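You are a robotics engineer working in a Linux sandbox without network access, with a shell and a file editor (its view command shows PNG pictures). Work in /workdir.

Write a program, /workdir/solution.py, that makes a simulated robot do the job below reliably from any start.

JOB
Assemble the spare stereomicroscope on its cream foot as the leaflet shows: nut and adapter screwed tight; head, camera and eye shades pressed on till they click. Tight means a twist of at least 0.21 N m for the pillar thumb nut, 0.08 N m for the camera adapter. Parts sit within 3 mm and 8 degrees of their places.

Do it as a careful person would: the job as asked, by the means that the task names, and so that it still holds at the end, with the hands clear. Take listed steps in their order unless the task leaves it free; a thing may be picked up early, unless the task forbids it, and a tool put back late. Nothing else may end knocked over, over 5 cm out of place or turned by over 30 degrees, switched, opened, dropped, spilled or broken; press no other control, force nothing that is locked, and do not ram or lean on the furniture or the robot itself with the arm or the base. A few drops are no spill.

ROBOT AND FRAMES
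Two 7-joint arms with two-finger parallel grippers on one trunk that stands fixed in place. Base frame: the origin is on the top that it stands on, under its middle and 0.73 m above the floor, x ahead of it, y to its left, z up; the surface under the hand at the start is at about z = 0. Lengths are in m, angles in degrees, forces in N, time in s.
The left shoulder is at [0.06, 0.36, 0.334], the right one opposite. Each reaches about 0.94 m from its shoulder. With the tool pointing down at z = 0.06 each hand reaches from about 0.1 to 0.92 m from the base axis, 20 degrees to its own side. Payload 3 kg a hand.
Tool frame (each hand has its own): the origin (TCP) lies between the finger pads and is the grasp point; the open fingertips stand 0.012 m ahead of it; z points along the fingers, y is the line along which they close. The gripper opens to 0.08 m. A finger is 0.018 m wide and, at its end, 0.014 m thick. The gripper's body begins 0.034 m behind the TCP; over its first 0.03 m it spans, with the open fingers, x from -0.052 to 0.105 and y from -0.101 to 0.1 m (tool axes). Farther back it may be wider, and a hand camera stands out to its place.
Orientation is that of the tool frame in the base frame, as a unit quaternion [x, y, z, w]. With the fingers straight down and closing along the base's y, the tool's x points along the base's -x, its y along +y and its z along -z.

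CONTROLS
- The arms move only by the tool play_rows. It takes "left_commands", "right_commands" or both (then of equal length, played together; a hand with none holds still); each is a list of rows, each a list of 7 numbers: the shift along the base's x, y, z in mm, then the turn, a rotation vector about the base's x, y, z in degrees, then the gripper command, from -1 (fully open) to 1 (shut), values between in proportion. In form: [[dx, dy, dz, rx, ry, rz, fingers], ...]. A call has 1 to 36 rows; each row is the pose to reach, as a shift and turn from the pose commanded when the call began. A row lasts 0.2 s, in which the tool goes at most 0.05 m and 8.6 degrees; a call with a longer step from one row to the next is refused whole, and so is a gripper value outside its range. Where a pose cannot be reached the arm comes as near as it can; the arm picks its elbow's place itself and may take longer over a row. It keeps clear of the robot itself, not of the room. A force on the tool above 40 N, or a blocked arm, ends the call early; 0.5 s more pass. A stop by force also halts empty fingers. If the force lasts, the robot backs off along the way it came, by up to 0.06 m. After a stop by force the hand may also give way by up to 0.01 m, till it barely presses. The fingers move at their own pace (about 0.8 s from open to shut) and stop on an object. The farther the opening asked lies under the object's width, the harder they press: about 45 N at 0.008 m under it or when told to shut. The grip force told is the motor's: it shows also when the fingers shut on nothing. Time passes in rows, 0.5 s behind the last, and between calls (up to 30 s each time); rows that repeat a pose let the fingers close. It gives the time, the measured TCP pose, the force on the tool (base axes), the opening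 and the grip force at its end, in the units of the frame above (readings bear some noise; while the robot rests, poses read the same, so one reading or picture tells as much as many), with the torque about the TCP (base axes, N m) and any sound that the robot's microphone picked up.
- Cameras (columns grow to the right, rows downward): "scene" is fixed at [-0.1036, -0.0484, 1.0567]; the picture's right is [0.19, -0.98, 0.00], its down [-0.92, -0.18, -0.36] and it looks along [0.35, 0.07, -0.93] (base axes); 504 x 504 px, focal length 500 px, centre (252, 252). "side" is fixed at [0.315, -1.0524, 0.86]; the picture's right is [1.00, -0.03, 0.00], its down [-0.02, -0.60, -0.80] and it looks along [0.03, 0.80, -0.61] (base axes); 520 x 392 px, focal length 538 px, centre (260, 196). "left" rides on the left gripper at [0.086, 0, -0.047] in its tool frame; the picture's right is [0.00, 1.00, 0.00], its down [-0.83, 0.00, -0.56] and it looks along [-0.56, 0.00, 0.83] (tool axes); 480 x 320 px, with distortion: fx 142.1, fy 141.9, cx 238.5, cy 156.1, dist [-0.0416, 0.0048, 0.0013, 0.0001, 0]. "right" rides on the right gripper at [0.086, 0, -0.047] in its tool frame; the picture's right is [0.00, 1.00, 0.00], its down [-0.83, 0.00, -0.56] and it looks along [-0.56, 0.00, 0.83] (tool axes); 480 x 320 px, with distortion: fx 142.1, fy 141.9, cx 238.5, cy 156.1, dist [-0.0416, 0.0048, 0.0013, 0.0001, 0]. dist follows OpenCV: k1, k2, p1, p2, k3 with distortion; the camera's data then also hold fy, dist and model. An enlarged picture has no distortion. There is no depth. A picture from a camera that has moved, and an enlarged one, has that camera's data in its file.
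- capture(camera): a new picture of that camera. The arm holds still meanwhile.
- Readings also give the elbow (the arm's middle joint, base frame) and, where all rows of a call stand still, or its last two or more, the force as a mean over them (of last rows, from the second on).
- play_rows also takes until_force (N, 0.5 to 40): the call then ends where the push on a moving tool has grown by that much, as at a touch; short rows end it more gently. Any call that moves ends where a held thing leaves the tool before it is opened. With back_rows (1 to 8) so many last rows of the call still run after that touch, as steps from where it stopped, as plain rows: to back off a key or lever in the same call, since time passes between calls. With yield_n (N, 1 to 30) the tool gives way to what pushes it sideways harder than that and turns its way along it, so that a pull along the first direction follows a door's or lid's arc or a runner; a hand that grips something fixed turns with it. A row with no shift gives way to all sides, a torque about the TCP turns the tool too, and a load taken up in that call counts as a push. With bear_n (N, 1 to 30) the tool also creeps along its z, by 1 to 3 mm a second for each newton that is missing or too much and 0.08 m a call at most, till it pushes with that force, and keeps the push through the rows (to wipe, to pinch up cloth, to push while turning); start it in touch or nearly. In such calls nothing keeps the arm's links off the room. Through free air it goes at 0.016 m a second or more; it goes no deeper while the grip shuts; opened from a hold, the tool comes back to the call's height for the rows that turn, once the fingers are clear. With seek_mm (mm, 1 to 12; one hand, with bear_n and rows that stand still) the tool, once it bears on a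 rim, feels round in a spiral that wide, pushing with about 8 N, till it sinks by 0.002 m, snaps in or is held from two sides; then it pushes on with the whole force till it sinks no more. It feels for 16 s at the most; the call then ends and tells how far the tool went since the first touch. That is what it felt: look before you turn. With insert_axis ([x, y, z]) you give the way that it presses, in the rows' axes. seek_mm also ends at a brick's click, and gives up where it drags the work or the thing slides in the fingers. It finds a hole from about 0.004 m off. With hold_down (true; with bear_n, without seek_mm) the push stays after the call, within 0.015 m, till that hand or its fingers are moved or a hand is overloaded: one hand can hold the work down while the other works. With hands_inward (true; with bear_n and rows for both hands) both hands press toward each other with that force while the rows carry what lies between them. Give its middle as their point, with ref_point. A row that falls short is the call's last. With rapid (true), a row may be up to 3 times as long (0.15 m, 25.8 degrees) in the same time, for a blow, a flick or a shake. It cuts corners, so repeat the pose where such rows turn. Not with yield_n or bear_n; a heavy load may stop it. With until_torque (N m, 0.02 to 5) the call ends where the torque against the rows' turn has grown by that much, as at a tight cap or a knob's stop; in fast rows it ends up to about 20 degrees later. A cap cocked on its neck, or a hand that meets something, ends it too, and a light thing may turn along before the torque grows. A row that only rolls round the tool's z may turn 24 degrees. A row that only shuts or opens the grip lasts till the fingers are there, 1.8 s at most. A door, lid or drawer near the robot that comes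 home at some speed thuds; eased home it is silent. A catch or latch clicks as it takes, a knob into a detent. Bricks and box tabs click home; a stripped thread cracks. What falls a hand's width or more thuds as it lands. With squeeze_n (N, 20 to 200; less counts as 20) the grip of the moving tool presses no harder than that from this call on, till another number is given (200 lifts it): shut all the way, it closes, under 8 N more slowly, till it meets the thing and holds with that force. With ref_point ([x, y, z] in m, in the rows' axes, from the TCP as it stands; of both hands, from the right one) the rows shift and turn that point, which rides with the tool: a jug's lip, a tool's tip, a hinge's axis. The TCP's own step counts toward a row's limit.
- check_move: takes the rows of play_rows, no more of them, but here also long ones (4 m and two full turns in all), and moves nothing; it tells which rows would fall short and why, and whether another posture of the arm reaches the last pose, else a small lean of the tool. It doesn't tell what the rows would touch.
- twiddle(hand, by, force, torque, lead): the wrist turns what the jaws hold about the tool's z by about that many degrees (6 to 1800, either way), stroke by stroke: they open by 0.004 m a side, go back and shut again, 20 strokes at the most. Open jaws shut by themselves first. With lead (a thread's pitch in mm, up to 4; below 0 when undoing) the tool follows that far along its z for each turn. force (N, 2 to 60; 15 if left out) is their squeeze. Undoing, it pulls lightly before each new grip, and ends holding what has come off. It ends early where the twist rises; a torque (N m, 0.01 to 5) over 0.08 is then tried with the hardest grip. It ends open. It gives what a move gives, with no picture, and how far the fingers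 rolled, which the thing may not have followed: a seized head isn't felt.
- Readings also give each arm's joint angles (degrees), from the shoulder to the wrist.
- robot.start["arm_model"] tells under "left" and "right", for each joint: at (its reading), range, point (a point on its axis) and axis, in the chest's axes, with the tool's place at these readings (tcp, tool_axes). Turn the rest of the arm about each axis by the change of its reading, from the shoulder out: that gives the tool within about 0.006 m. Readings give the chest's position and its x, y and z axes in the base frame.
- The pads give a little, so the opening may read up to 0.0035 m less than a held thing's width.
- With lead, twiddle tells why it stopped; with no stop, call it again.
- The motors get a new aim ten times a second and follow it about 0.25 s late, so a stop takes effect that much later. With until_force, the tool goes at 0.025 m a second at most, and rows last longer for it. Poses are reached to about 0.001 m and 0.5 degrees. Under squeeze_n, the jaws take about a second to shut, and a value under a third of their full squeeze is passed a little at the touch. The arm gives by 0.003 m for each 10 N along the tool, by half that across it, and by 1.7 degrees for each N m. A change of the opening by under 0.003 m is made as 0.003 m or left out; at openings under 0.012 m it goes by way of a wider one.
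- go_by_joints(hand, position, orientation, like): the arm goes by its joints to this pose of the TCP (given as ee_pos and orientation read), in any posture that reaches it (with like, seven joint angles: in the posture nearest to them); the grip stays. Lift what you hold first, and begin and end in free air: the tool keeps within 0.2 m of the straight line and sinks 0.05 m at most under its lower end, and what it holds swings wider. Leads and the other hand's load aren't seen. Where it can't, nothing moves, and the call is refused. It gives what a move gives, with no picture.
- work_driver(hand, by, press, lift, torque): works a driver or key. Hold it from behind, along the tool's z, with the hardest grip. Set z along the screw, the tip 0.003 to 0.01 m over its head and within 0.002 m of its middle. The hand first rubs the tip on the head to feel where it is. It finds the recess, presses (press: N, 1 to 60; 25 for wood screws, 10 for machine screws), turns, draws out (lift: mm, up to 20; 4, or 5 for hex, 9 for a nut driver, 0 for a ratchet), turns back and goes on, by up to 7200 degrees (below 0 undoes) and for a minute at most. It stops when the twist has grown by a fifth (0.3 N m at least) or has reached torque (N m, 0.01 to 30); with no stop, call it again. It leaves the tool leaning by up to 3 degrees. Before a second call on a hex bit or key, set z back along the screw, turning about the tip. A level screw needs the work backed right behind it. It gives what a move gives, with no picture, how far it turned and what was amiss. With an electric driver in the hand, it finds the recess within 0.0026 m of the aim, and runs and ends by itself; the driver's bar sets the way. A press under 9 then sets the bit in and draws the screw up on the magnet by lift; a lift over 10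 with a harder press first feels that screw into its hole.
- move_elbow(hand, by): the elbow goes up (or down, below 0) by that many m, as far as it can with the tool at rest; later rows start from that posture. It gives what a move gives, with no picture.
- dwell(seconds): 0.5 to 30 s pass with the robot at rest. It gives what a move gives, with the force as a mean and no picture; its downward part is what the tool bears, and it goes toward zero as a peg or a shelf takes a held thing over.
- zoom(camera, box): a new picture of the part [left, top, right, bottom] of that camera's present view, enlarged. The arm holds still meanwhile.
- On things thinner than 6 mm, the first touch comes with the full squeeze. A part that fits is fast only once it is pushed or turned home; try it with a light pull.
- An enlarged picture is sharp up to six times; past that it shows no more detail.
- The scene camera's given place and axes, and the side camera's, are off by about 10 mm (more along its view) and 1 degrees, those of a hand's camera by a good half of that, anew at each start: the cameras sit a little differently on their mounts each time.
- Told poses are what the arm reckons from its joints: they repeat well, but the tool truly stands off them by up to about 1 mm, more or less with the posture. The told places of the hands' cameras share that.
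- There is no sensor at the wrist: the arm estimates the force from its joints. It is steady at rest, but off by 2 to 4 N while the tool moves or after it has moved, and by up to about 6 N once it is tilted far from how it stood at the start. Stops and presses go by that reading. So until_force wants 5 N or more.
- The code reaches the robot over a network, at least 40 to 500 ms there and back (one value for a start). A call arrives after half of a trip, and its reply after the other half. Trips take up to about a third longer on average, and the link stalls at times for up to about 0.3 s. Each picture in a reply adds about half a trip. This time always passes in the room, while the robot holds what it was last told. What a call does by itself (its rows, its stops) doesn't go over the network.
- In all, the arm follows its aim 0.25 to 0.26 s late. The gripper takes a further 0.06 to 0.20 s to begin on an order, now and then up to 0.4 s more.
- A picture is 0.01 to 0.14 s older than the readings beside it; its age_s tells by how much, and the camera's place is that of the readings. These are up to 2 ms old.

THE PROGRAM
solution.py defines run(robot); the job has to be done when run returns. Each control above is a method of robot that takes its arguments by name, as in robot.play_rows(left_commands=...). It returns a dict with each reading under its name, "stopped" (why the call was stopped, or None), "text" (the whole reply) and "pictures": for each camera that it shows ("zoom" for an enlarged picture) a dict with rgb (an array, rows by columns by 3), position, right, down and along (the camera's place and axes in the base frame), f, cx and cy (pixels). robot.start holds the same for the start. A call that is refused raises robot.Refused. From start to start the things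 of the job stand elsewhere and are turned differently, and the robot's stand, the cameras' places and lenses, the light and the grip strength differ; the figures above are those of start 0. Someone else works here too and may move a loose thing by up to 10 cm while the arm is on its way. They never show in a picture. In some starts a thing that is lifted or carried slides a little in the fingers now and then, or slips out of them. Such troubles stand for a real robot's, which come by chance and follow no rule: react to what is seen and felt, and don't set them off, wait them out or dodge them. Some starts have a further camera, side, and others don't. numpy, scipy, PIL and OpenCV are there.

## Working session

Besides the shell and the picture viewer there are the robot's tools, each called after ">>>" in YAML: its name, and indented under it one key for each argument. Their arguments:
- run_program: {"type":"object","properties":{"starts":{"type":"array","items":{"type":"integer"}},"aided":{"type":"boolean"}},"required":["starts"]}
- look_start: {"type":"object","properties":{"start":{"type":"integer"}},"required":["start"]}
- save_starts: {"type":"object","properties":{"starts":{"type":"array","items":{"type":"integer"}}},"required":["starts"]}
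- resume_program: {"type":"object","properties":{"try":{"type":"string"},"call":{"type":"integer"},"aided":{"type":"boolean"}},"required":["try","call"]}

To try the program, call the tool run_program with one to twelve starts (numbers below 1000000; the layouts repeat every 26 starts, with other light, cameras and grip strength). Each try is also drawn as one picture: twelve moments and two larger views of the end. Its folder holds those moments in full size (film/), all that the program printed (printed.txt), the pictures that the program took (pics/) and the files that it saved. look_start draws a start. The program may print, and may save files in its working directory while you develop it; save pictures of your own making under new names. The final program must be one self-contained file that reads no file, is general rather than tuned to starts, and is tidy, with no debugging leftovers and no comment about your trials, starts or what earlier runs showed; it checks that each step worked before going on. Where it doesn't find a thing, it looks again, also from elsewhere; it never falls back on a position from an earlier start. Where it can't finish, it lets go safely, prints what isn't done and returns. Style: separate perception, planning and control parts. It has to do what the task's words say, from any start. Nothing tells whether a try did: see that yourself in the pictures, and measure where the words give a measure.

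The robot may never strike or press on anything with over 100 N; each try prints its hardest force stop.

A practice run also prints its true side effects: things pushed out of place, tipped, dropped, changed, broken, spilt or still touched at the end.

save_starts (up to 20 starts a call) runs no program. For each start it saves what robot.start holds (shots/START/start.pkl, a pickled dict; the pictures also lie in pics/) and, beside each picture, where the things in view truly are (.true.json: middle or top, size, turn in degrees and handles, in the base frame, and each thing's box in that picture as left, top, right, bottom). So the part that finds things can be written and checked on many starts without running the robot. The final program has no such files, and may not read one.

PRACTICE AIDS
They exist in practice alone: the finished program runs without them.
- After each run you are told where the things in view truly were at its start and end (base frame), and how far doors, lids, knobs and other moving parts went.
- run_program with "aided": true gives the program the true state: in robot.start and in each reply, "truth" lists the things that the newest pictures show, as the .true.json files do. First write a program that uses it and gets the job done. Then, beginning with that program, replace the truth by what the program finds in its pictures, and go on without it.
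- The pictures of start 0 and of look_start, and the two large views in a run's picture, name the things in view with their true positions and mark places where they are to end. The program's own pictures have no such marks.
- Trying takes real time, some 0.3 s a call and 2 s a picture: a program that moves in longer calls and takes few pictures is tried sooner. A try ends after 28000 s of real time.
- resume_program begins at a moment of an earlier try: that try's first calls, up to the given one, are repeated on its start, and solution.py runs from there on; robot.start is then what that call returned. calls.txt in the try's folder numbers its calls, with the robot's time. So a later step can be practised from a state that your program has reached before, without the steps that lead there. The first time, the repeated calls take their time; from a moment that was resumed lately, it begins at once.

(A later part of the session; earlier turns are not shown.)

```bash
cd /workdir; awk '/== step 16/{p=1} p' runs/075_start119/detail.txt | grep -v "find_load \|hardest press" | cut -c1-200 | head -110
```

```text
== step 16 eye shade call 768 t 1454.7 foot [369.5 -15.6 -75.3] head 0.6
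  pick right [ 434. -507.    9.] up 1.00 grip [ 0.  0. 16.  0.  0.  0.] cost 1.5 0.1 1.3 [-13.   2.  -8. 156.   1.  22. -67.] [ 76. -47. -16. 166. -47.  48.   1.]
    v158 find_loose eye shade [ 0.9 -1.  -0.   0.   0.  -0. ] 0.8 
    v158 bears_out eye shade [ 0.  0. -0.  0.  0. -0.] 0.8 col 0.95
    v159 find_loose eye shade [-0.2  0.   0.3 -0.   0.   0. ] 0.77 
    v159 bears_out eye shade [ 0.   0.1 -0.   0.  -0.   0. ] 0.76 col 0.95
    feel 781 8 free [ 0.5 -0.6  0.3  0.1  0.   0.1] [-0.6 -2.   1.9]
    closed 782 34.3 29.6
      # 786 play_rows stopped in row 6 (right hand): the held thing left the tool; the commanded pose is now the measured one {'heard': 'thud'}
!! eye shade: the right arm was held up: stopped in row 6 (right hand): the held thing left the tool; the commanded pose is now the measured one
follow False [369.5 -15.6   0.    0.    0.  -75.3]
  EXAM eye shade [166, 167, 168] NONE [0.47 0.2 ]
loose 2 [] missing [] top [-0.05 -0.62  0.73  0.54] easel [array([508.5,   8.2,   2.1])]
  pick left [ 244. -331.    9.] up 1.00 grip [ 0.  0. 16.  0. 30.  0.] cost 2.4 0.9 0.1 [57. 60. 20. 61.  7. 79. 53.] [ 66.   8.  10. 110. -26.  96.  15.]
    v169 find_loose eye shade [-0.3 -1.1 -0.3  0.   0.   0. ] 0.89 
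    v169 bears_out eye shade [ 0.1 -0.  -0.3  0.   0.   0. ] 0.86 col 0.97
    v170 find_loose eye shade [-0.2 -0.  -0.2 -0.  -0.1 -0. ] 0.77 
    v170 bears_out eye shade [-0.  0.  0. -0. -0.  0.] 0.77 col 0.96
    feel 870 8 free [-0.9 -0.1 -0.1  0.2  0.1 -0.2] [-0.2 -4.3  1.7]
    closed 871 34.0 29.6
  LOAD 171 eye shade [-0.4 -0.7 -0.2  0.  -0.1  0. ] truth-est 
    v172 find_assembly assembly [-0.2  0.5  0.  -0.   0.   0. ] 0.55 
    v172 find_assembly assembly [-0.3  0.6  0.  -0.   0.   0. ] 0.55 
    v172 find_fitted binocular head [ 0.4  1.1 -0.  -0.   0.  -0.6] 0.61 
    v172 find_fitted binocular head [ 0.4  1.1 -0.  -0.   0.  -0.6] 0.61 
    v172 find_fitted eyepiece [ 0.8 -0.3 -0.   0.1 -0.   0. ] 0.45 
  LOAD 173 eye shade [-0.4 -0.8 -0.2  0.   0.1  0. ] truth-est 
    v174 find_fitted binocular head [ 0.1  0.2 -0.1  0.   0.   0.3] 0.58 
    v174 find_fitted eyepiece [-0.4 -0.1 -0.2  0.2 -0.3  0. ] 0.52 
    feel 882 7 HALT [ 0.5  0.2  1.4 -0.2 -0.   0.2] [-3.2 -4.2  1.4]
    feel 883 7 HALT [ 0.6  0.1  1.4 -0.   0.1  0.3] [-2.7 -3.8  1.6]
    feel 884 10.0 HALT [ 0.5  0.3  1.3  0.  -0.1  0.1] [-2.5 -5.   0.9]
      # 885 play_rows  {'heard': 'snap'}
    feel 885 14.0 HALT [ 0.8  0.4  0.7  0.1 -0.3 -0.3] [-0.8 -4.9 -1.1]
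== step 17 eye shade call 887 t 1665.2 foot [369.9 -15.3 -75.3] head 0.3
  pick right [ 130. -476.    9.] up 1.00 grip [11.5  0.  18.2  0.  50.   0. ] cost 10.2 4.3 0.1 [-37.  -9.   0. 171. -18.  67.  -7.] [ 60.  34.   2. 105.  33.  81.  29.]
    v175 find_loose eye shade [12.9 12.4 -0.   0.  -0.  -0. ] 0.06 
    v175 bears_out eye shade [-0.  0. -0.  0. -0. -0.] 0.06 col 0.00
!! eye shade: the eye shade is not where it was
follow False [369.9 -15.3   0.    0.    0.  -75.3]
  ROUTE right True [  43.    3.  -21.  131.    2.   47. -193.] [  36.    3.  -14.  131.    1.   47. -193.]
  EXAM eye shade [181, 182, 183] NONE [ 0.5  -0.18]
  ROUTE right True [ 49.   4. -32. 149.   5.  28. 108.] [ 58.   4. -41. 149.   6.  28. 107.]
  ROUTE right True [ 27.   1. -14. 152.   1.  27. -83.] [ 42.   1. -30. 152.   1.  27. -83.]
  EXAM eye shade [184, 185, 186] NONE [ 0.48 -0.25]
  EXAM eye shade [187, 188, 189] NONE [0.47 0.31]
loose 0 [] missing ['eye shade'] top [-0.05 -0.62  0.73  0.54] easel [array([508.5,   8.2,   2.1])]
  ROUTE left True [ 20.  -2. -13.  98.   1.  97.   7.] [ 32.  -3. -26.  98.   0.  97.   7.]
  ROUTE left True [ 31.  -6.   1. 103.   8.  96.  32.] [ 22.  -5.   9. 102.   9.  97.  31.]
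  ROUTE right True [-1. -3. -3. 98. -1. 98. -5.] [-12.  -3.   7.  98.  -1.  98.  -5.]
follow False [369.9 -15.3   0.    0.    0.  -75.3]
  ROUTE right True [  22.    3.    0.  130.    0.   47. -192.] [  38.    3.  -15.  130.    1.   47. -193.]
  EXAM eye shade [195, 196, 197] NONE [ 0.5  -0.18]
loose 1 [] missing [] top [-0.05 -0.62  0.73  0.54] easel [array([508.5,   8.2,   2.1])]
!! eye shade: no hand can take the eye shade where it lies
follow False [369.9 -15.3   0.    0.    0.  -75.3]
  EXAM eye shade [204] NONE [ 0.67 -0.47]
  EXAM eye shade [205, 206, 207] NONE [ 0.5  -0.18]
  ROUTE left True [  17.    3.   13.  131.   -1.   46. -184.] [  32.    3.   -2.  131.    0.   46. -185.]
  EXAM eye shade [208, 209, 210] NONE [0.47 0.11]
loose 0 [] missing ['eye shade'] top [-0.05 -0.62  0.73  0.54] easel [array([508.5,   8.2,   2.1])]
follow False [369.9 -15.3   0.    0.    0.  -75.3]
  ROUTE right True [  45.    3.  -22.  131.    2.   47. -194.] [  37.    3.  -15.  131.    1.   47. -193.]
  EXAM eye shade [216, 217, 218] NONE [ 0.5  -0.18]
  EXAM eye shade [219] NONE [ 0.67 -0.35]
loose 1 [] missing [] top [-0.05 -0.62  0.73  0.54] easel [array([508.5,   8.2,   2.1])]
  pick right [ 129. -473.    9.] up 1.00 grip [ 3.8  0.  19.6  0.  50.   0. ] cost 15.0 6.9 0.1 [-61.   8.  28. 159. -18.  64.  -1.] [ 60.  33.   2. 107.  34.  81.  29.]
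    v220 find_loose eye shade [ -0.9 -13.7  -0.   -0.   -0.    0. ] 0.04 
    v220 bears_out eye shade [ 0.  0. -0. -0. -0.  0.] 0.04 col 0.01
!! eye shade: the eye shade is not where it was
  ROUTE left True [ 19.  -2. -12.  98.   1.  97.   6.] [ 33.  -2. -26.  98.   0.  97.   7.]
  ROUTE left True [ 29.  -6.   2. 103.   9.  96.  31.] [ 22.  -5.   9. 102.   9.  97.  31.]
  ROUTE right True [-3. -3. -2. 98. -1. 98. -4.] [-12.  -3.   7.  98.  -1.  98.  -5.]
follow False [369.9 -15.3   0.    0.    0.  -75.3]
  EXAM eye shade [226, 227, 228] NONE [ 0.5  -0.18]
loose 1 [] missing [] top [-0.05 -0.62  0.73  0.54] easel [array([508.5,   8.2,   2.1])]
!! eye shade: no hand can take the eye shade where it lies
follow False [369.9 -15.3   0.    0.    0.  -75.3]
loose 1 [] missing [] top [-0.05 -0.62  0.73  0.54] easel [array([508.5,   8.2,   2.1])]
  pick right [ 127. -479.    9.] up 1.00 grip [ 7.6  0.  22.8  0.  50.   0. ] cost 18.9 6.2 0.1 [ -2. -13. -39. 171. -26.  71.  -1.] [ 61.  33.   1. 106.  34.  81.  29.]
    v235 find_loose eye shade [-9.5 -4.2  0.  -0.   0.   0. ] 0.05 
    v235 bears_out eye shade [ 0. -0.  0. -0.  0.  0.] 0.05 col 0.01
!! eye shade: the eye shade is not where it was
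follow False [369.9 -15.3   0.    0.    0.  -75.3]
  EXAM eye shade [241, 242, 243] NONE [ 0.5  -0.18]
  EXAM eye shade [244] NONE [ 0.71 -0.24]
  EXAM eye shade [245] NONE [ 0.67 -0.35]
loose 0 [] missing ['eye shade'] top [-0.05 -0.62  0.73  0.54] easel [array([508.5,   8.2,   2.1])]
  ROUTE left True [ 18.  -2. -12.  98.   1.  97.   6.] [ 33.  -2. -26.  98.   0.  97.   7.]
  ROUTE left True [ 29.  -6.   3. 102.   8.  97.  32.] [ 22.  -5.   9. 102.   9.  97.  31.]
  ROUTE right True [-3. -3. -2. 98. -1. 98. -5.] [-12.  -3.   7.  98.  -1.  98.  -5.]
follow False [369.9 -15.3   0.    0.    0.  -75.3]
  EXAM eye shade [251, 252, 253] NONE [ 0.51 -0.18]
loose 1 [] missing [] top [-0.05 -0.62  0.73  0.54] easel [array([508.5,   8.2,   2.1])]
!! eye shade: no hand can take the eye shade where it lies
follow False [369.9 -15.3   0.    0.    0.  -75.3]
  EXAM eye shade [260] NONE [ 0.67 -0.47]
  EXAM eye shade [261, 262, 263] NONE [0.48 0.32]
  ROUTE left True [  17.    2.   11.  133.   -0.   46. -186.] [  36.    2.   -8.  133.    0.   46. -187.]
  EXAM eye shade [264, 265, 266] NONE [0.47 0.13]
loose 0 [] missing ['eye shade'] top [-0.05 -0.62  0.73  0.54] easel [array([508.5,   8.2,   2.1])]
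follow False [369.9 -15.3   0.    0.    0.  -75.3]
  EXAM eye shade [272] NONE [ 0.71 -0.24]
  ROUTE right True [ 29.  -7. -11. 142.  -2.  45. -76.] [ 22.  -7.  -5. 142.  -1.  45. -77.]
  EXAM eye shade [273, 274, 275] NONE [ 0.5  -0.18]
  EXAM eye shade [276] NONE [ 0.67 -0.35]
loose 0 [] missing ['eye shade'] top [-0.05 -0.62  0.73  0.54] easel [array([508.5,   8.2,   2.1])]
  ROUTE left True [ 21.  -2. -14.  98.   1.  97.   6.] [ 33.  -2. -26.  98.   0.  97.   7.]
  ROUTE right True [-2. -3. -3. 98. -1. 98. -5.] [-12.  -3.   7.  98.  -1.  98.  -5.]
follow False [369.9 -15.3   0.    0.    0.  -75.3]
```

View /workdir/runs/075_start119/film.png

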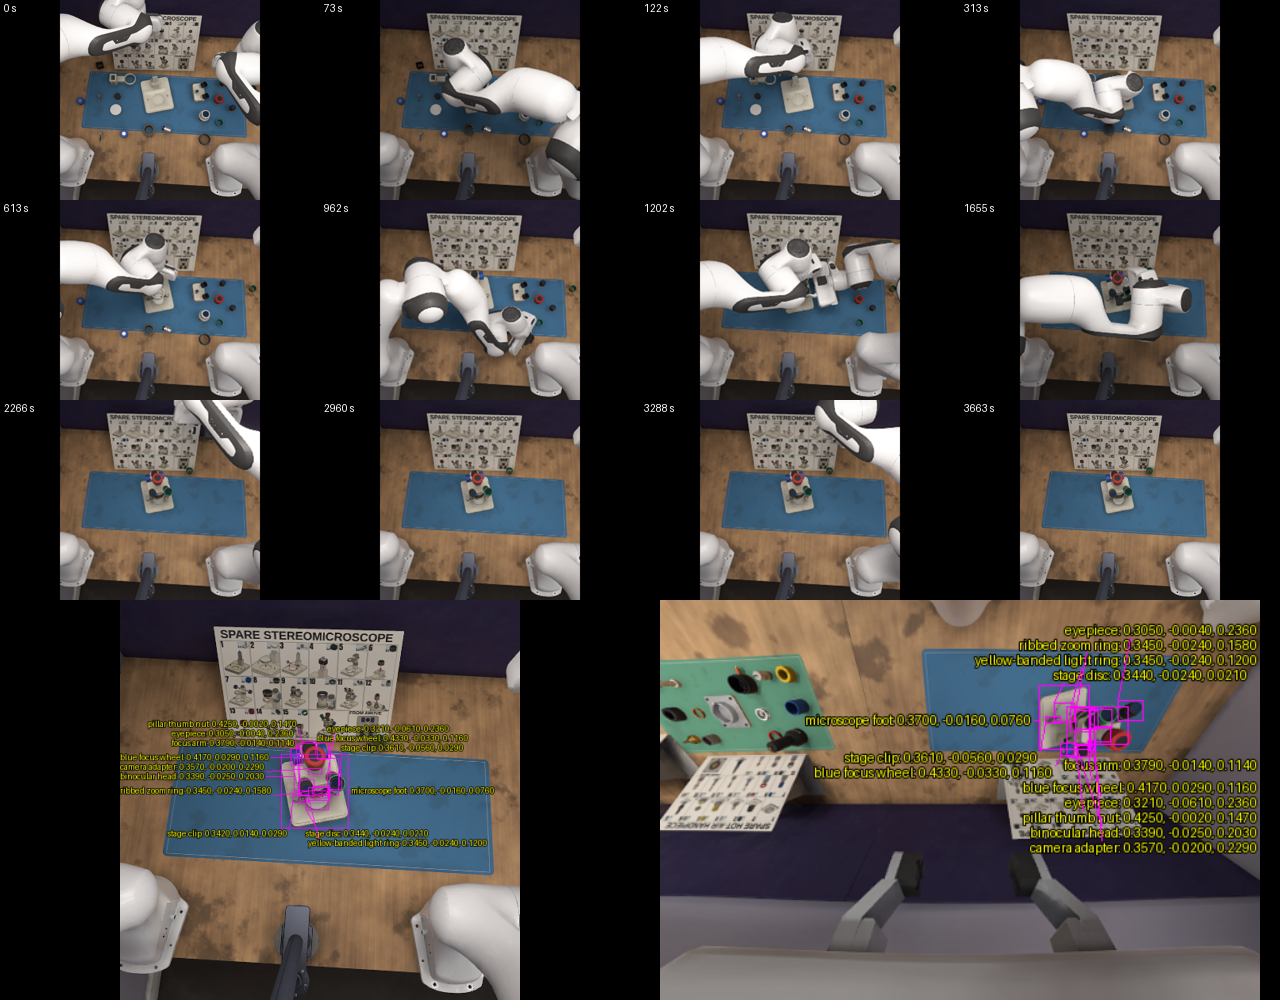

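```bash
cd /workdir; cat src/c_wsurvey.py; cat src/h_eyes.py
```

```text
# ======================================================================================
# Perception: finding things in pictures that look down on the bench
# ======================================================================================

def wood_tone(picture):
    """The logarithms of the usual red, green and blue of the bench's wood."""
    tones = np.log(picture["rgb"][picture["known"] > 0] + 8.0)
    return np.median(tones[tones[:, 0] - tones[:, 2] > 0.45], axis=0).astype(np.float32)


def bench_top(views):
    """The lowest and the highest corner of the wooden top, as far as the views show it."""
    spots = []
    for view in views:
        wood = cv2.erode(((view.colouring(GROUNDS)[0] > 0.7) & view.known).astype(np.uint8), np.ones((7, 7), np.uint8))
        spots.append(view.on_level(np.argwhere(wood)[:, ::-1])[:, :2])
    return np.percentile(np.concatenate(spots), (0.2, 99.8), axis=0) + [[-4 * MM], [4 * MM]]


class Finder:
    """Finds parts by their colours and then by their edges. What has been found covers its share of the views."""
    STRICT, LENIENT, LEAST_MERIT = 0.56, 0.44, 0.22

    def __init__(self, views, known, top):
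        self.views = [view.behind(()) for view in views if view.paint_maps.size]
        self.free, self.least_match = [], self.STRICT
        for view in self.views:
            spots = view.on_level(np.indices(view.size).T)[..., :2]
            self.free.append(((spots > top[0]) & (spots < top[1])).all(axis=2))
        self.note(known)

    def note(self, parts):
        self.maps = []
        for view, free in zip(self.views, self.free):
            view.cover = view.cover + [solid for part in parts for solid in part.solids]
            free &= view.open_pixels()
            self.maps.append(np.pad(np.where(free, view.paint_maps - 0.5, 0), ((0, 0), (1, 1), (1, 1))))

    def sweep(self, kind, pose, shifts):
        """The number of a part's patches in the views and, for each shift of it, their surplus of matches."""
        surplus, count = np.zeros(len(shifts)), 1
        for view, maps in zip(self.views, self.maps):
            middle = view.project(transform(pose, kind.centre))
            if (np.abs(middle - view.size / 2) - view.size / 2).max() > (kind.radius + shifts.max()) / MM:
                continue
            points, paints = view.patches(kind, pose)
            pixels = view.project(points)
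            flow = np.array([view.project(points + MM * axis) - pixels for axis in np.eye(3)[:2]]) / MM
            places = (pixels + 1 + (shifts @ flow.reshape(2, -1)).reshape(len(shifts), -1, 2)).astype(int)
            places = np.clip(places, 0, view.size + 1)
            surplus += maps[paints, places[..., 1], places[..., 0]].sum(axis=1)
            count += np.count_nonzero(view.shows(pixels))
        return count, surplus

    def match(self, kind, pose):
        """How well the part's colours match the views, from 0 to 1."""
        count, surplus = self.sweep(kind, pose, np.zeros((1, 2)))
        return 0.5 + surplus[0] / count

    def in_sight(self, part):
        """Whether one of the views shows most of the place where a part was."""
        for view, free in zip(self.views, self.free):
            pixels = view.project(view.patches(part.kind, part.pose)[0])
            columns, rows = np.clip(pixels, 0, view.size - 1).astype(int).T
            if free[rows, columns].mean() > 0.8:
                return True
        return False

    def fit(self, part, doubt):
        """Fits a part to the edges. The views agree only to a few mm, so each may shift it a little for its support."""
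        pose = relocate(self.views, part, (doubt, doubt, 0.3, 0.1, 0.1, doubt)).pose
        fits = [relocate([view], Part(part.kind, pose), (2, 2, 0.3, 0.1, 0.1, 1)) for view in self.views]
        return Fit(pose, sum(fit.count * fit.support for fit in fits) / max(sum(fit.count for fit in fits), 1))

    def confirms(self, part):
        fit = self.fit(part, 3)
        return self.match(part.kind, fit.pose) > self.LENIENT and fit.support > self.LEAST_MERIT

    def scan(self, kind, poses, reach, step):
        """The pose that matches best, among these shifted over the table by up to `reach`."""
        steps = np.arange(-int(reach / step), int(reach / step) + 1) * step
        shifts = np.stack(np.meshgrid(steps, steps), axis=-1).reshape(-1, 2)
        surplus = np.array([self.sweep(kind, pose, shifts)[1] for pose in poses])
        index, best = np.unravel_index(surplus.argmax(), surplus.shape)
        return shift(*shifts[best]) @ poses[index]

    def sharpen(self, kind, rest, pose, step, turning):
        """Improves a rough pose by colours and then by edges. The merit is the product of match and support."""
        if self.match(kind, pose) < self.least_match - 0.05:
            return 0.0, pose
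        while step > 2.5 * MM:
            step /= 2
            swings = np.arange(-2, 3) * np.degrees(step / kind.radius) if turning else (0,)
            upright = pose @ inverse(rest)
            pose = self.scan(kind, [upright @ turn(z=angle) @ rest for angle in swings], 2.1 * step, step)
        if self.match(kind, pose) < self.least_match:
            return 0.0, pose
        fit = self.fit(Part(kind, pose), 5)
        return fit.support * self.match(kind, fit.pose), fit.pose

    def locate(self, kind, rest, spot, reach, turns=None):
        """The merit and the pose of the likeliest fit near a spot. Each quarter of a turn gets its own chance."""
        step = np.clip(kind.radius / 6, 4 * MM, 20 * MM)
        if turns is None:
            period = kind.period if abs(rest[2, 2]) > 0.99 else 360
            turns = np.arange(0, period or 1, np.degrees(2 * step / kind.radius))
        rough = [self.scan(kind, [shift(*spot) @ turn(z=angle) @ rest for angle in quarter], reach, step)
                 for quarter in np.array_split(turns, int(np.ptp(turns) // 90) + 1)]
        best = max(self.match(kind, pose) for pose in rough)
        return max((self.sharpen(kind, rest, pose, step, len(turns) > 1)
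                    for pose in rough if self.match(kind, pose) > best - 0.08), key=lambda fit: fit[0])

    def blobs(self):
        """The patches of foreground over the bench that nothing covers yet, those seen most steeply first."""
        found, square = [], np.ones((7, 7), np.uint8)
        for view, free in zip(self.views, self.free):
            mask = cv2.erode(np.uint8(free), square) * (view.foreground > 0.5)
            mask = cv2.morphologyEx(mask, cv2.MORPH_OPEN, square[:4, :4])
            count, labels, sizes, _ = cv2.connectedComponentsWithStats(mask)
            for label in 1 + np.flatnonzero(sizes[1:, cv2.CC_STAT_AREA] > 110):
                middle, radius = cv2.minEnclosingCircle(cv2.findNonZero(np.uint8(labels == label)))
                spot = view.on_level(middle, 0.02)[:2]
                if radius < 180:
                    found.append((np.linalg.norm(spot - view.eye[:2]), spot, radius * MM))
        return [(spot, radius) for _, spot, radius in sorted(found, key=lambda blob: blob[0])]

    def leftovers(self, kind):
        """The places of the unexplained blobs that are about as large as a part, the nearest in size first."""
        spots = []
        for spot, radius in sorted(self.blobs(), key=lambda blob: abs(blob[1] - kind.radius)):
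            if 0.4 < radius / kind.radius < 1.8 and all(np.linalg.norm(spot - other) > 0.03 for other in spots):
                spots.append(spot)
        return spots

    def candidates(self, kinds, spot, radius, any_rest):
        """Each kind of part that could make a blob, with its merit."""
        for kind in dict.fromkeys(kinds):
            if radius > 0.45 * kind.radius:
                for rest in kind.rests if any_rest else [kind.usual_rest]:
                    merit, pose = self.locate(kind, rest, spot, abs(radius - 0.8 * kind.radius) + 0.008)
                    if merit > self.LEAST_MERIT:
                        yield merit, Part(kind, pose)

    def gather(self, kinds, any_rest=False):
        """As many as can be found of these parts: the plain ones first, then what fits the blobs left over."""
        kinds, found = list(kinds), []
        for self.least_match in (self.STRICT, self.LENIENT):
            tried, before = [], -1
            while kinds and len(found) > before:
                candidates, before = [], len(found)
                for spot, radius in self.blobs():
                    if all(np.linalg.norm(spot - other) > 0.018 or abs(radius - size) > 0.012 for other, size in tried):
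                        tried.append((spot, radius))
                        candidates += self.candidates(kinds, spot, radius, any_rest)
                for _, part in sorted(candidates, key=lambda candidate: -candidate[0]):
                    if part.kind in kinds and not any(part.overlaps(other) for other in found):
                        kinds.remove(part.kind)
                        found.append(part)
                self.note(found[before:])
        return found


# ======================================================================================
# Perception: the hand cameras
# ======================================================================================

PALM = rod("robot", 1, -100, -34, core=(29, 100))
PAD = rod("robot", 1, -11, 12.5, core=(9, 6.3))
KNUCKLE = rod("robot", 1, -36, -9, core=(10, 13))


def hand_solids(opening):
    return [PALM] + [solid.moved(shift(y=side * (opening / 2 + offset)))
                     for side in (1, -1) for solid, offset in ((PAD, 7 * MM), (KNUCKLE, 20 * MM))]


@dataclass
class Sheet:
    """A stitched picture of the table, the camera's pose as it was told, and what of the robot was in the way."""
    picture: dict
    told: np.ndarray
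    cover: list


@dataclass
class Sighting:
    """The camera's pose as it was told, the foot's pose in the camera's frame, and how much that counts."""
    told: np.ndarray
    seen: np.ndarray
    weight: np.ndarray


class HandCamera:
    """Takes enlarged pictures, and corrects the pose that is told with them by what calibration found."""
    POSE_SPREAD = np.array([0.3 * MM] * 3 + [np.radians(0.08)] * 3)
    MOUNT_SPREAD = np.array([6 * MM, 6 * MM, 10 * MM] + [np.radians(0.8)] * 3)

    def __init__(self, arm):
        self.arm = arm
        self.lens = arm.link.robot.start["pictures"][arm.hand]
        self.told_mounts = [inverse(arm.pose) @ camera_pose(self.lens)]
        self.size = np.array(self.lens["rgb"].shape[1::-1])
        self.correction, self.wood = np.eye(4), None

    @property
    def mount(self):
        """The camera's pose in the tool frame."""
        first = self.told_mounts[0]
        return nudged(first, np.mean([twist_between(first, m) for m in self.told_mounts], axis=0)) @ self.correction

    def pixels_of(self, points):
        """Where points fall in the camera's present, distorted picture, and how far ahead of it they lie."""
        local = transform(inverse(self.arm.pose @ self.mount), points)
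        flat = local[..., :2] / np.maximum(local[..., 2:], 1e-3)
        square = np.minimum((flat ** 2).sum(axis=-1, keepdims=True), 4.0)
        bend = 1 + self.lens["dist"][0] * square + self.lens["dist"][1] * square ** 2
        return (self.lens["cx"], self.lens["cy"]) + self.lens["f"] * bend * flat, local[..., 2]

    def box_at(self, middle, share):
        """The box round a pixel that takes this share of the picture's width."""
        half = np.clip(share, 1 / 6, 1) * self.size / 2
        middle = np.clip(middle, half, self.size - half)
        return [int(round(edge)) for edge in (*middle - half, *middle + half)]

    def box_round(self, point, radius):
        middle, depth = self.pixels_of(point)
        distance = np.linalg.norm(point - (self.arm.pose @ self.mount)[:3, 3])
        return self.box_at(middle, 2 * radius * self.lens["f"] * distance / max(depth, 0.01) ** 2 / self.size[1])

    def zoom(self, box):
        picture = self.arm.link.call("zoom", camera=self.arm.hand, box=box)["pictures"]["zoom"]
        self.told_mounts.append(inverse(self.arm.pose) @ camera_pose(picture))
        return picture

    def scan(self, low, high, cover):
        """A sheet of a rectangle of the table, as far as the camera sees it past the fingers."""
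        spots = np.array([(x, y, 0) for x in np.arange(low[0], high[0], 0.02) for y in np.arange(low[1], high[1], 0.02)])
        pixels, depths = self.pixels_of(spots)
        pixels = pixels[(depths > 0) & ((pixels > 0) & (pixels < self.size * (1, 0.64))).all(axis=1)]
        share = 0.27
        stride = 0.92 * share * self.size
        cells, counts = np.unique((pixels - pixels.min(axis=0)) // stride, axis=0, return_counts=True)
        tiles = [self.zoom(self.box_at(pixels.min(axis=0) + (cell + 0.5) * stride, share)) for cell in cells[counts > 12]]
        picture = stitched(tiles, low, high)
        self.wood = wood_tone(picture)
        return Sheet(picture, camera_pose(tiles[0]), cover + placed(hand_solids(self.arm.opening), self.arm.pose))

    def overview(self, sheet):
        pose = sheet.told @ self.correction @ inverse(sheet.told) @ camera_pose(sheet.picture)
        return View(sheet.picture, pose, sheet.cover, wood_tone(sheet.picture))

    def look(self, point, radius):
        picture = self.zoom(self.box_round(point, radius))
        view = View(picture, camera_pose(picture) @ self.correction, wood=self.wood)
        return view.behind(placed(hand_solids(self.arm.opening), self.tool_in(view)))

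    def tool_in(self, view):
        return view.pose @ inverse(self.mount)

    def aimed(self, point, distance, bearing, slant, lean):
        """The tool pose from which the camera sees a point from `slant` off the vertical, with the tool at `lean`."""
        pose = turn(z=bearing) @ turn(y=-lean) @ FINGERS_DOWN
        back = (turn(z=bearing) @ turn(y=-slant))[:3, 2]
        pose[:3, 3] = point + distance * back - (pose @ self.mount)[:3, 3]
        return pose

    def calibrate(self, sightings, foot):
        """Finds the correction under which all the sightings put the foot in one place on the table.
        Returns how far the worst of them stays beside that place."""
        def unpack(x):
            return nudged(np.eye(4), x[:6]), foot.pose @ shift(*x[6:8]) @ turn(z=np.degrees(x[8]))

        def misses(x):
            correction, place = unpack(x)
            return np.concatenate([s.weight @ twist_between(s.told @ correction @ s.seen, place) for s in sightings]
                                  + [x[:6] / self.MOUNT_SPREAD])

        self.correction, foot.pose = unpack(least_squares(misses, np.zeros(9), loss="soft_l1", x_scale=0.01).x)
        return max(gap(levelled(s.told @ self.correction @ s.seen), foot.pose) for s in sightings)

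    def sighting(self, view, fit):
        spread = np.linalg.inv(fit.information + np.eye(6)) + np.diag(self.POSE_SPREAD ** 2)
        return Sighting(view.pose @ inverse(self.correction), inverse(view.pose) @ fit.pose,
                        np.linalg.cholesky(np.linalg.inv(spread)).T)
```

```bash
cd /workdir && wc -l src/*.py && cat src/l_job.py
```

```text
   103 src/a_geometry.py
   132 src/b_solids.py
   207 src/b_xkit.py
   307 src/c_vision.py
   162 src/c_wsurvey.py
    95 src/d_kinematics.py
   325 src/e_planning.py
   133 src/f_control.py
   377 src/g_bench.py
   124 src/h_eyes.py
   112 src/i_mover.py
   322 src/j_observer.py
   202 src/k_handler.py
   347 src/l_job.py
  2948 total
# ======================================================================================
# The job
# ======================================================================================

class Job:
    ATTEMPTS = 12
    EASY = 6.5          # the cost up to which the work at a seat leaves the arms room to spare
    AWKWARD = 11        # the cost of a transfer from which it is worth making way for a better one

    def __init__(self, robot):
        self.bench = Bench()
        self.mover = Mover(Link(robot), self.bench)
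        self.observer = Observer(self.mover)
        self.surveyor = Surveyor(self.mover, self.observer)
        self.handler = Handler(self.mover, self.observer)
        self.troubles, self.attempted, self.relayed = [], None, []
        self.tolerated = 16     # the foot's misplacement up to which it is left as it stands

    def penalty(self, hand, grip):
        """What speaks against a hand and a grip from the troubles of the present step."""
        surplus = sum(1 if hand == other else -1 for other, _ in self.troubles)
        return 3 * max(surplus, 0) + 3 * sum(grip is used for _, used in self.troubles)

    def holder(self):
        return next((hand for hand, load in self.mover.loads.items() if load), None)

    def plan_fetch(self, part, step, *without):
        """The best transfer of a part to its seat, or None. A part to be pressed has to be held near its axis."""
        perched, choices = part is self.bench.perched, part.kind.grips
        source = replace(seat_dock(step, part.pose), depth=0.0) if perched else table_dock(part)
        if part.toppled and not perched:
            choices = choices + [grip for grip in spare_grips(part.kind)
                                 if step.action != "press" or np.hypot(*grip.tool[:2, 3]) < 0.016]
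        return best_transfer(self.mover.planners(part, *without), choices, source,
                             [seat_dock(step, self.bench.seat(step))], self.penalty)

    def plan_relay(self, part, spots, *without):
        """The best transfer of a part to one of the spots, the right way up or else as near to that as can be; or None."""
        kind, source, planners = part.kind, table_dock(part), self.mover.planners(part, *without)
        spare = [grip for grip in spare_grips(kind) if source.over_table(grip).any()]
        for rest in [kind.usual_rest] + [rest for rest in kind.rests[1:] if rest[2, 2] > part.pose[2, 2] - 0.1]:
            best = None
            for targets in spot_docks(spots, kind, rest):
                transfer = best_transfer(planners, kind.grips + spare, source, targets, self.penalty)
                if transfer and (not best or transfer.cost < best.cost - 2):
                    best = transfer
                if best and best.cost < self.AWKWARD:
                    break
            if best:
                return best
        return None

    def redirect(self, hand, docks):
        """Plans anew where a hand takes its load, as it holds it now. Tells whether one of the docks will do."""
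        load, planner = self.mover.loads[hand], self.mover.planner(hand)
        grip = Grip(inverse(load.in_tool), load.grip.width, 0.0)
        place = next(filter(None, (best_approach(planner, grip, dock) for dock in docks)), None)
        load.place = place or load.place
        return bool(place)

    def put_down(self, hand):
        kind, spots = self.mover.loads[hand].part.kind, free_spots(self.bench)
        places = (dock for rest in kind.rests for docks in spot_docks(spots, kind, rest) for dock in docks)
        if not self.redirect(hand, places):
            raise Trouble(f"there is no place to put the {kind.name} down")
        self.handler.set_down(hand)

    def next_move(self, part, step, *without):
        """The transfer that best takes a part toward its seat, straight or by way of the table, and the whole cost."""
        straight = self.plan_fetch(part, step, *without)
        options = [(straight.cost if straight else np.inf, straight)]
        spots = free_spots(self.bench) if options[0][0] > self.AWKWARD else []
        while relay := spots and self.plan_relay(part, spots, *without):
            landed = Part(part.kind, relay.place.landing)
            after = self.plan_fetch(landed, step, part, *without)
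            if after or part.toppled:
                options.append((relay.cost + (after.cost if after else 25) + 15 * self.relayed.count(part), relay))
                break
            spots.remove(min(spots, key=lambda spot: np.linalg.norm(spot - landed.centre[:2])))
        return min(options, key=lambda option: option[0])

    def in_the_way(self, part, step, limit):
        """The loose parts without which a part would get toward its seat for less than `limit`, the worst first."""
        others = [other for other in self.bench.loose if other is not part]
        cost, transfer = self.next_move(part, step, *others)
        if cost >= limit:
            return []
        hindrances = {}
        for other in others:
            planner = self.mover.planner(transfer.hand, part, *(rest for rest in others if rest is not other))
            hindered = best_transfer({transfer.hand: planner}, [transfer.grip], transfer.pick.dock, [transfer.place.dock],
                                     self.penalty)
            hindrances[other] = hindered.cost - transfer.cost if hindered else np.inf
        return sorted((other for other in others if hindrances[other] > 2), key=hindrances.get, reverse=True)

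    def choose(self, step):
        """The part to move next for this step, and its transfer if it has one."""
        self.bench.reseat()
        parts = [self.bench.perched] if self.bench.perched else [p for p in self.bench.loose if p.kind is step.kind]
        cost, transfer, part = min(((*self.next_move(part, step), part) for part in sorted(parts, key=lambda p: p.toppled)),
                                   key=lambda option: option[0])
        for hindered in parts if cost > self.AWKWARD + 4 else ():
            for other in self.in_the_way(hindered, step, cost - 8):
                relay = self.relayed.count(other) < 2 and self.plan_relay(other, free_spots(self.bench))
                if relay and relay.cost < cost - 4:
                    return other, relay
        return part, transfer

    def push_clear(self, part, step):
        """Shoves a part to where it can be taken. One that is out of reach for that too is looked for anew."""
        planners = self.mover.planners(part)
        if part is self.bench.perched or not list(seat_costs(planners, step, self.bench.seat(step))):
            raise Trouble(f"no hand can get at the seat of the {part.kind.name}")
        shove = best_shove(self.mover.planners(), planners, self.bench, part)
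        if not shove:
            self.bench.forget(part)
            raise Surprise(f"no hand can take the {part.kind.name} where it lies")
        part.pose = self.handler.shove(shove, part, 10)
        self.observer.examine(part, 0.03)
        if part not in self.bench.loose:
            raise Surprise(f"the {part.kind.name} has rolled away")

    def carry(self, transfer, part, step):
        """Picks a part up, and sets it down again if it is bound for the table. Tells whether it is still held."""
        self.attempted = transfer.hand, transfer.grip
        self.handler.pick(transfer, part, step)
        if transfer.place.dock.fall is not None:
            self.relayed.append(part)
            self.handler.set_down(transfer.hand)
        return bool(self.holder())

    def workable(self):
        """Rehearses the steps to come with the foot as it stands. Tells whether the hands can do them with ease."""
        if abs(wrap(90 - heading(self.bench.foot.pose), 180)) > 15:
            return False
        mover = self.mover.without_loose_parts()
        bench = mover.bench

        def screwing_costs(step, part):
            helpers = [(0, planner) for planner in mover.planners().values()] if step.parent is not HEAD else (
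                (cost, mover.planner(other_hand(hand), other_posture=approach.inner))
                for cost, hand, _, approach in steadying_options(mover.planners(), bench.find(HEAD)))
            return (cost + turning.cost for cost, planner in helpers if (turning := best_turning(planner, step, part)))

        for step in LEAFLET[len(bench.fitted) - 1:]:
            seat = bench.seat(step)
            needs = [seat_costs(mover.planners(), step, seat)]
            if step.action == "screw":
                needs.append(screwing_costs(step, Part(step.kind, seat @ mm(z=step.stop))))
            if not all(any(cost < self.EASY for cost in costs) for costs in needs):
                return False
            bench.fitted.append(Part(step.kind, seat))
        return True

    def plan_foot(self, mover, home):
        return best_foot_shove(mover.planners(), mover.planners(*mover.bench.fitted), mover.bench, home)

    def clear_foot(self, step, home):
        """Takes away a part that hinders the foot's next shove. Tells whether there was one to take."""
        shove = self.plan_foot(self.mover.without_loose_parts(), home)
        if not shove:
            return False
        foot, fingers = joined(self.bench.fitted, self.bench.foot.pose), carried(np.array(shove.path), hand_balls(0.0))
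        room = {part: min(room_beside([part], foot, shove.change), Obstacles(part.blocks).clearance(fingers, 0.02).min())
                for part in self.bench.loose}
        spots = [spot for spot in free_spots(self.bench) if gap(shift(*spot), shove.change @ foot.pose) > 0.2]
        for part in sorted(room, key=room.get):
            relay = spots and room[part] < 0.02 and self.relayed.count(part) < 2 and self.plan_relay(part, spots)
            if relay:
                self.carry(relay, part, step)
                return True
        return False

    def arrange_foot(self, step):
        """Pushes the foot till it stands square in the work zone, unless the hands can do all the work where it is."""
        bench, home = self.bench, self.bench.foot.pose
        if misplacement(home) > self.tolerated and not self.workable():
            for _ in range(20):
                shove = self.plan_foot(self.mover, home)
                if shove:
                    bench.foot.pose = self.handler.shove(shove, bench.foot, 26)
                    bench.reseat()
                    self.surveyor.measure_foot()
                if misplacement(bench.foot.pose) < 16 or not shove and (self.workable() or not self.clear_foot(step, home)):
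                    break
        self.tolerated = misplacement(bench.foot.pose) + 10

    def fetch(self, step):
        """Takes a part for this step with a hand that can bring it to its seat, after any moves that this needs."""
        if step.kind in self.surveyor.missing() and not any(part.kind is step.kind for part in self.bench.loose):
            self.surveyor.review(step.kind)
        self.arrange_foot(step)
        for _ in range(8):
            part, transfer = self.choose(step)
            if not transfer:
                self.push_clear(part, step)
            elif self.carry(transfer, part, step):
                return
        raise Trouble(f"the {step.kind.name} gets no nearer to its seat")

    def steady_head(self, offset, step=None):
        """Takes the head from its side and sets it right, so that the other hand has room for a step's screwing."""
        options = steadying_options(self.mover.planners(), self.bench.find(HEAD))
        for _, hand, grip, approach in sorted(options, key=lambda option: option[0] + self.penalty(*option[1:3])):
            planner = self.mover.planner(other_hand(hand), self.bench.perched, other_posture=approach.inner)
            if step is None or best_turning(planner, step, self.bench.perched):
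                self.attempted = hand, grip
                return self.handler.steady_head(hand, grip, approach, offset)
        raise Trouble("no hand can steady the head")

    def tighten(self, step):
        """Screws the perched part down. Returns the hand that did it."""
        if step.parent is HEAD:
            self.steady_head(turn(z=self.bench.head_turn), step)
        part, grip = self.bench.perched, SCREWING_GRIPS[step.kind]
        options = [(approach.cost + self.penalty(hand, grip), hand, approach)
                   for hand, planner in self.mover.planners(part).items()
                   for approach in [best_turning(planner, step, part)] if approach]
        if not options:
            raise Trouble(f"no hand can turn the {step.kind.name}")
        _, hand, approach = min(options, key=lambda option: option[0])
        if not self.handler.screw(hand, approach, step):
            self.handler.inspect(hand, step)
            raise Trouble(f"the {step.kind.name} turns without getting tight")
        return hand

    def place(self, step):
        """Puts this step's part on its parent. Returns the hand that did it."""
        if not self.holder():
            self.fetch(step)
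        hand = self.holder()
        self.handler.mount(hand, step)
        return hand

    def attempt(self, step):
        if step.action == "press":
            self.place(step)
            return
        if step.action != "screw":
            hand = self.place(step)
        else:
            if not self.bench.perched:
                self.handler.inspect(self.place(step), step)
            hand = self.tighten(step)
        offset = self.handler.inspect(hand, step)
        askew = abs(wrap(heading(offset), step.kind.period)) if step.kind.period else 0
        if offset[2, 3] > 2.8 * MM or max(angle_between(offset[:3, 2], UP), askew) > 6:
            raise Trouble(f"the {step.kind.name} sits {offset[2, 3] / MM:.0f} mm high and {askew:.0f} degrees off")

    def free_hands(self):
        """Gets the hands out of their docks. Returns the hand, if any, that left its load in its dock."""
        emptied = None
        for hand, arm in self.mover.arms.items():
            load, docked = self.mover.loads[hand], self.mover.exits[hand] is not None
            if hand != self.mover.steadying:
                self.mover.withdraw(hand)
            if load and not arm.grasps(load.grip.width):
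                self.mover.loads[hand], emptied = None, hand if docked else None
        self.handler.free_head()
        return emptied

    def over_seat(self, hand, step):
        aside = (inverse(self.bench.seat(step)) @ self.mover.arms[hand].pose)[:2, 3]
        return np.linalg.norm(aside) < step.kind.radius + 0.02

    def recover(self, step, trouble):
        """Finds out how things stand after a trouble. A part that would not go in twice is put down for a new grip."""
        emptied = self.free_hands()
        if emptied and self.over_seat(emptied, step):
            with suppress(Surprise):
                self.handler.inspect(emptied, step)
        if isinstance(trouble, Surprise):
            self.surveyor.review(step.kind)
        hand = self.holder()
        if hand:
            load = self.mover.loads[hand]
            load.failures += 1
            if load.failures > 1 or load.part.kind is not step.kind or not self.redirect(
                    hand, [seat_dock(step, self.bench.seat(step))]):
                self.put_down(hand)

    def prepare(self):
        self.mover.lift_hands()
        for _ in range(3):
            try:
                return self.surveyor.explore()
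            except Trouble as trouble:
                print(f"Looking over the bench: {trouble}")
        raise Trouble("the bench could not be surveyed")

    def do(self, step):
        self.troubles, self.attempted, self.relayed, last = [], None, [], None
        for _ in range(self.ATTEMPTS):
            try:
                if last:
                    self.recover(step, last)
                self.attempt(step)
            except Trouble as trouble:
                print(f"{step.kind.name}: {trouble}")
                self.troubles += [self.attempted] if self.attempted else []
                self.attempted, last = None, trouble
            else:
                self.bench.fitted.append(Part(step.kind, self.bench.seat(step)))
                self.bench.perched = None
                return
        raise Trouble(f"the {step.kind.name} could not be fitted")

    def centre_head(self):
        """Looks whether the pressing has pushed or turned the head aside in its loose fit, and sets it right."""
        for attempt in range(4):
            offset, head = self.observer.head_offset(), self.bench.find(HEAD)
            carried = self.bench.fitted[self.bench.fitted.index(head):]
            centres = transform(inverse(head.pose), [part.centre for part in carried])
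            miss = np.linalg.norm(transform(offset, centres) - centres, axis=1).max() / MM
            if miss < (2, 2, 2.5, 3)[attempt]:
                return
            if attempt < 3:
                with suppress(Trouble):
                    self.steady_head(offset)
                self.free_hands()
        raise Trouble(f"the head stays {miss:.0f} mm beside its place")

    def let_go(self):
        """Puts down what is still held and takes both arms away, as far as that can be done safely."""
        with suppress(Trouble):
            self.free_hands()
            if self.holder():
                self.put_down(self.holder())
        for hand in HANDS:
            with suppress(Trouble):
                self.mover.park(hand)

    def run(self):
        try:
            self.prepare()
            for step in LEAFLET:
                self.do(step)
            self.centre_head()
            print("The microscope is assembled.")
        except Trouble as trouble:
            left = [step.kind.name for step in LEAFLET[max(len(self.bench.fitted) - 1, 0):]]
            print(f"Stopped: {trouble}. Not fitted: {', '.join(left) or 'nothing'}.")
        self.let_go()


def run(robot):
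    Job(robot).run()
```

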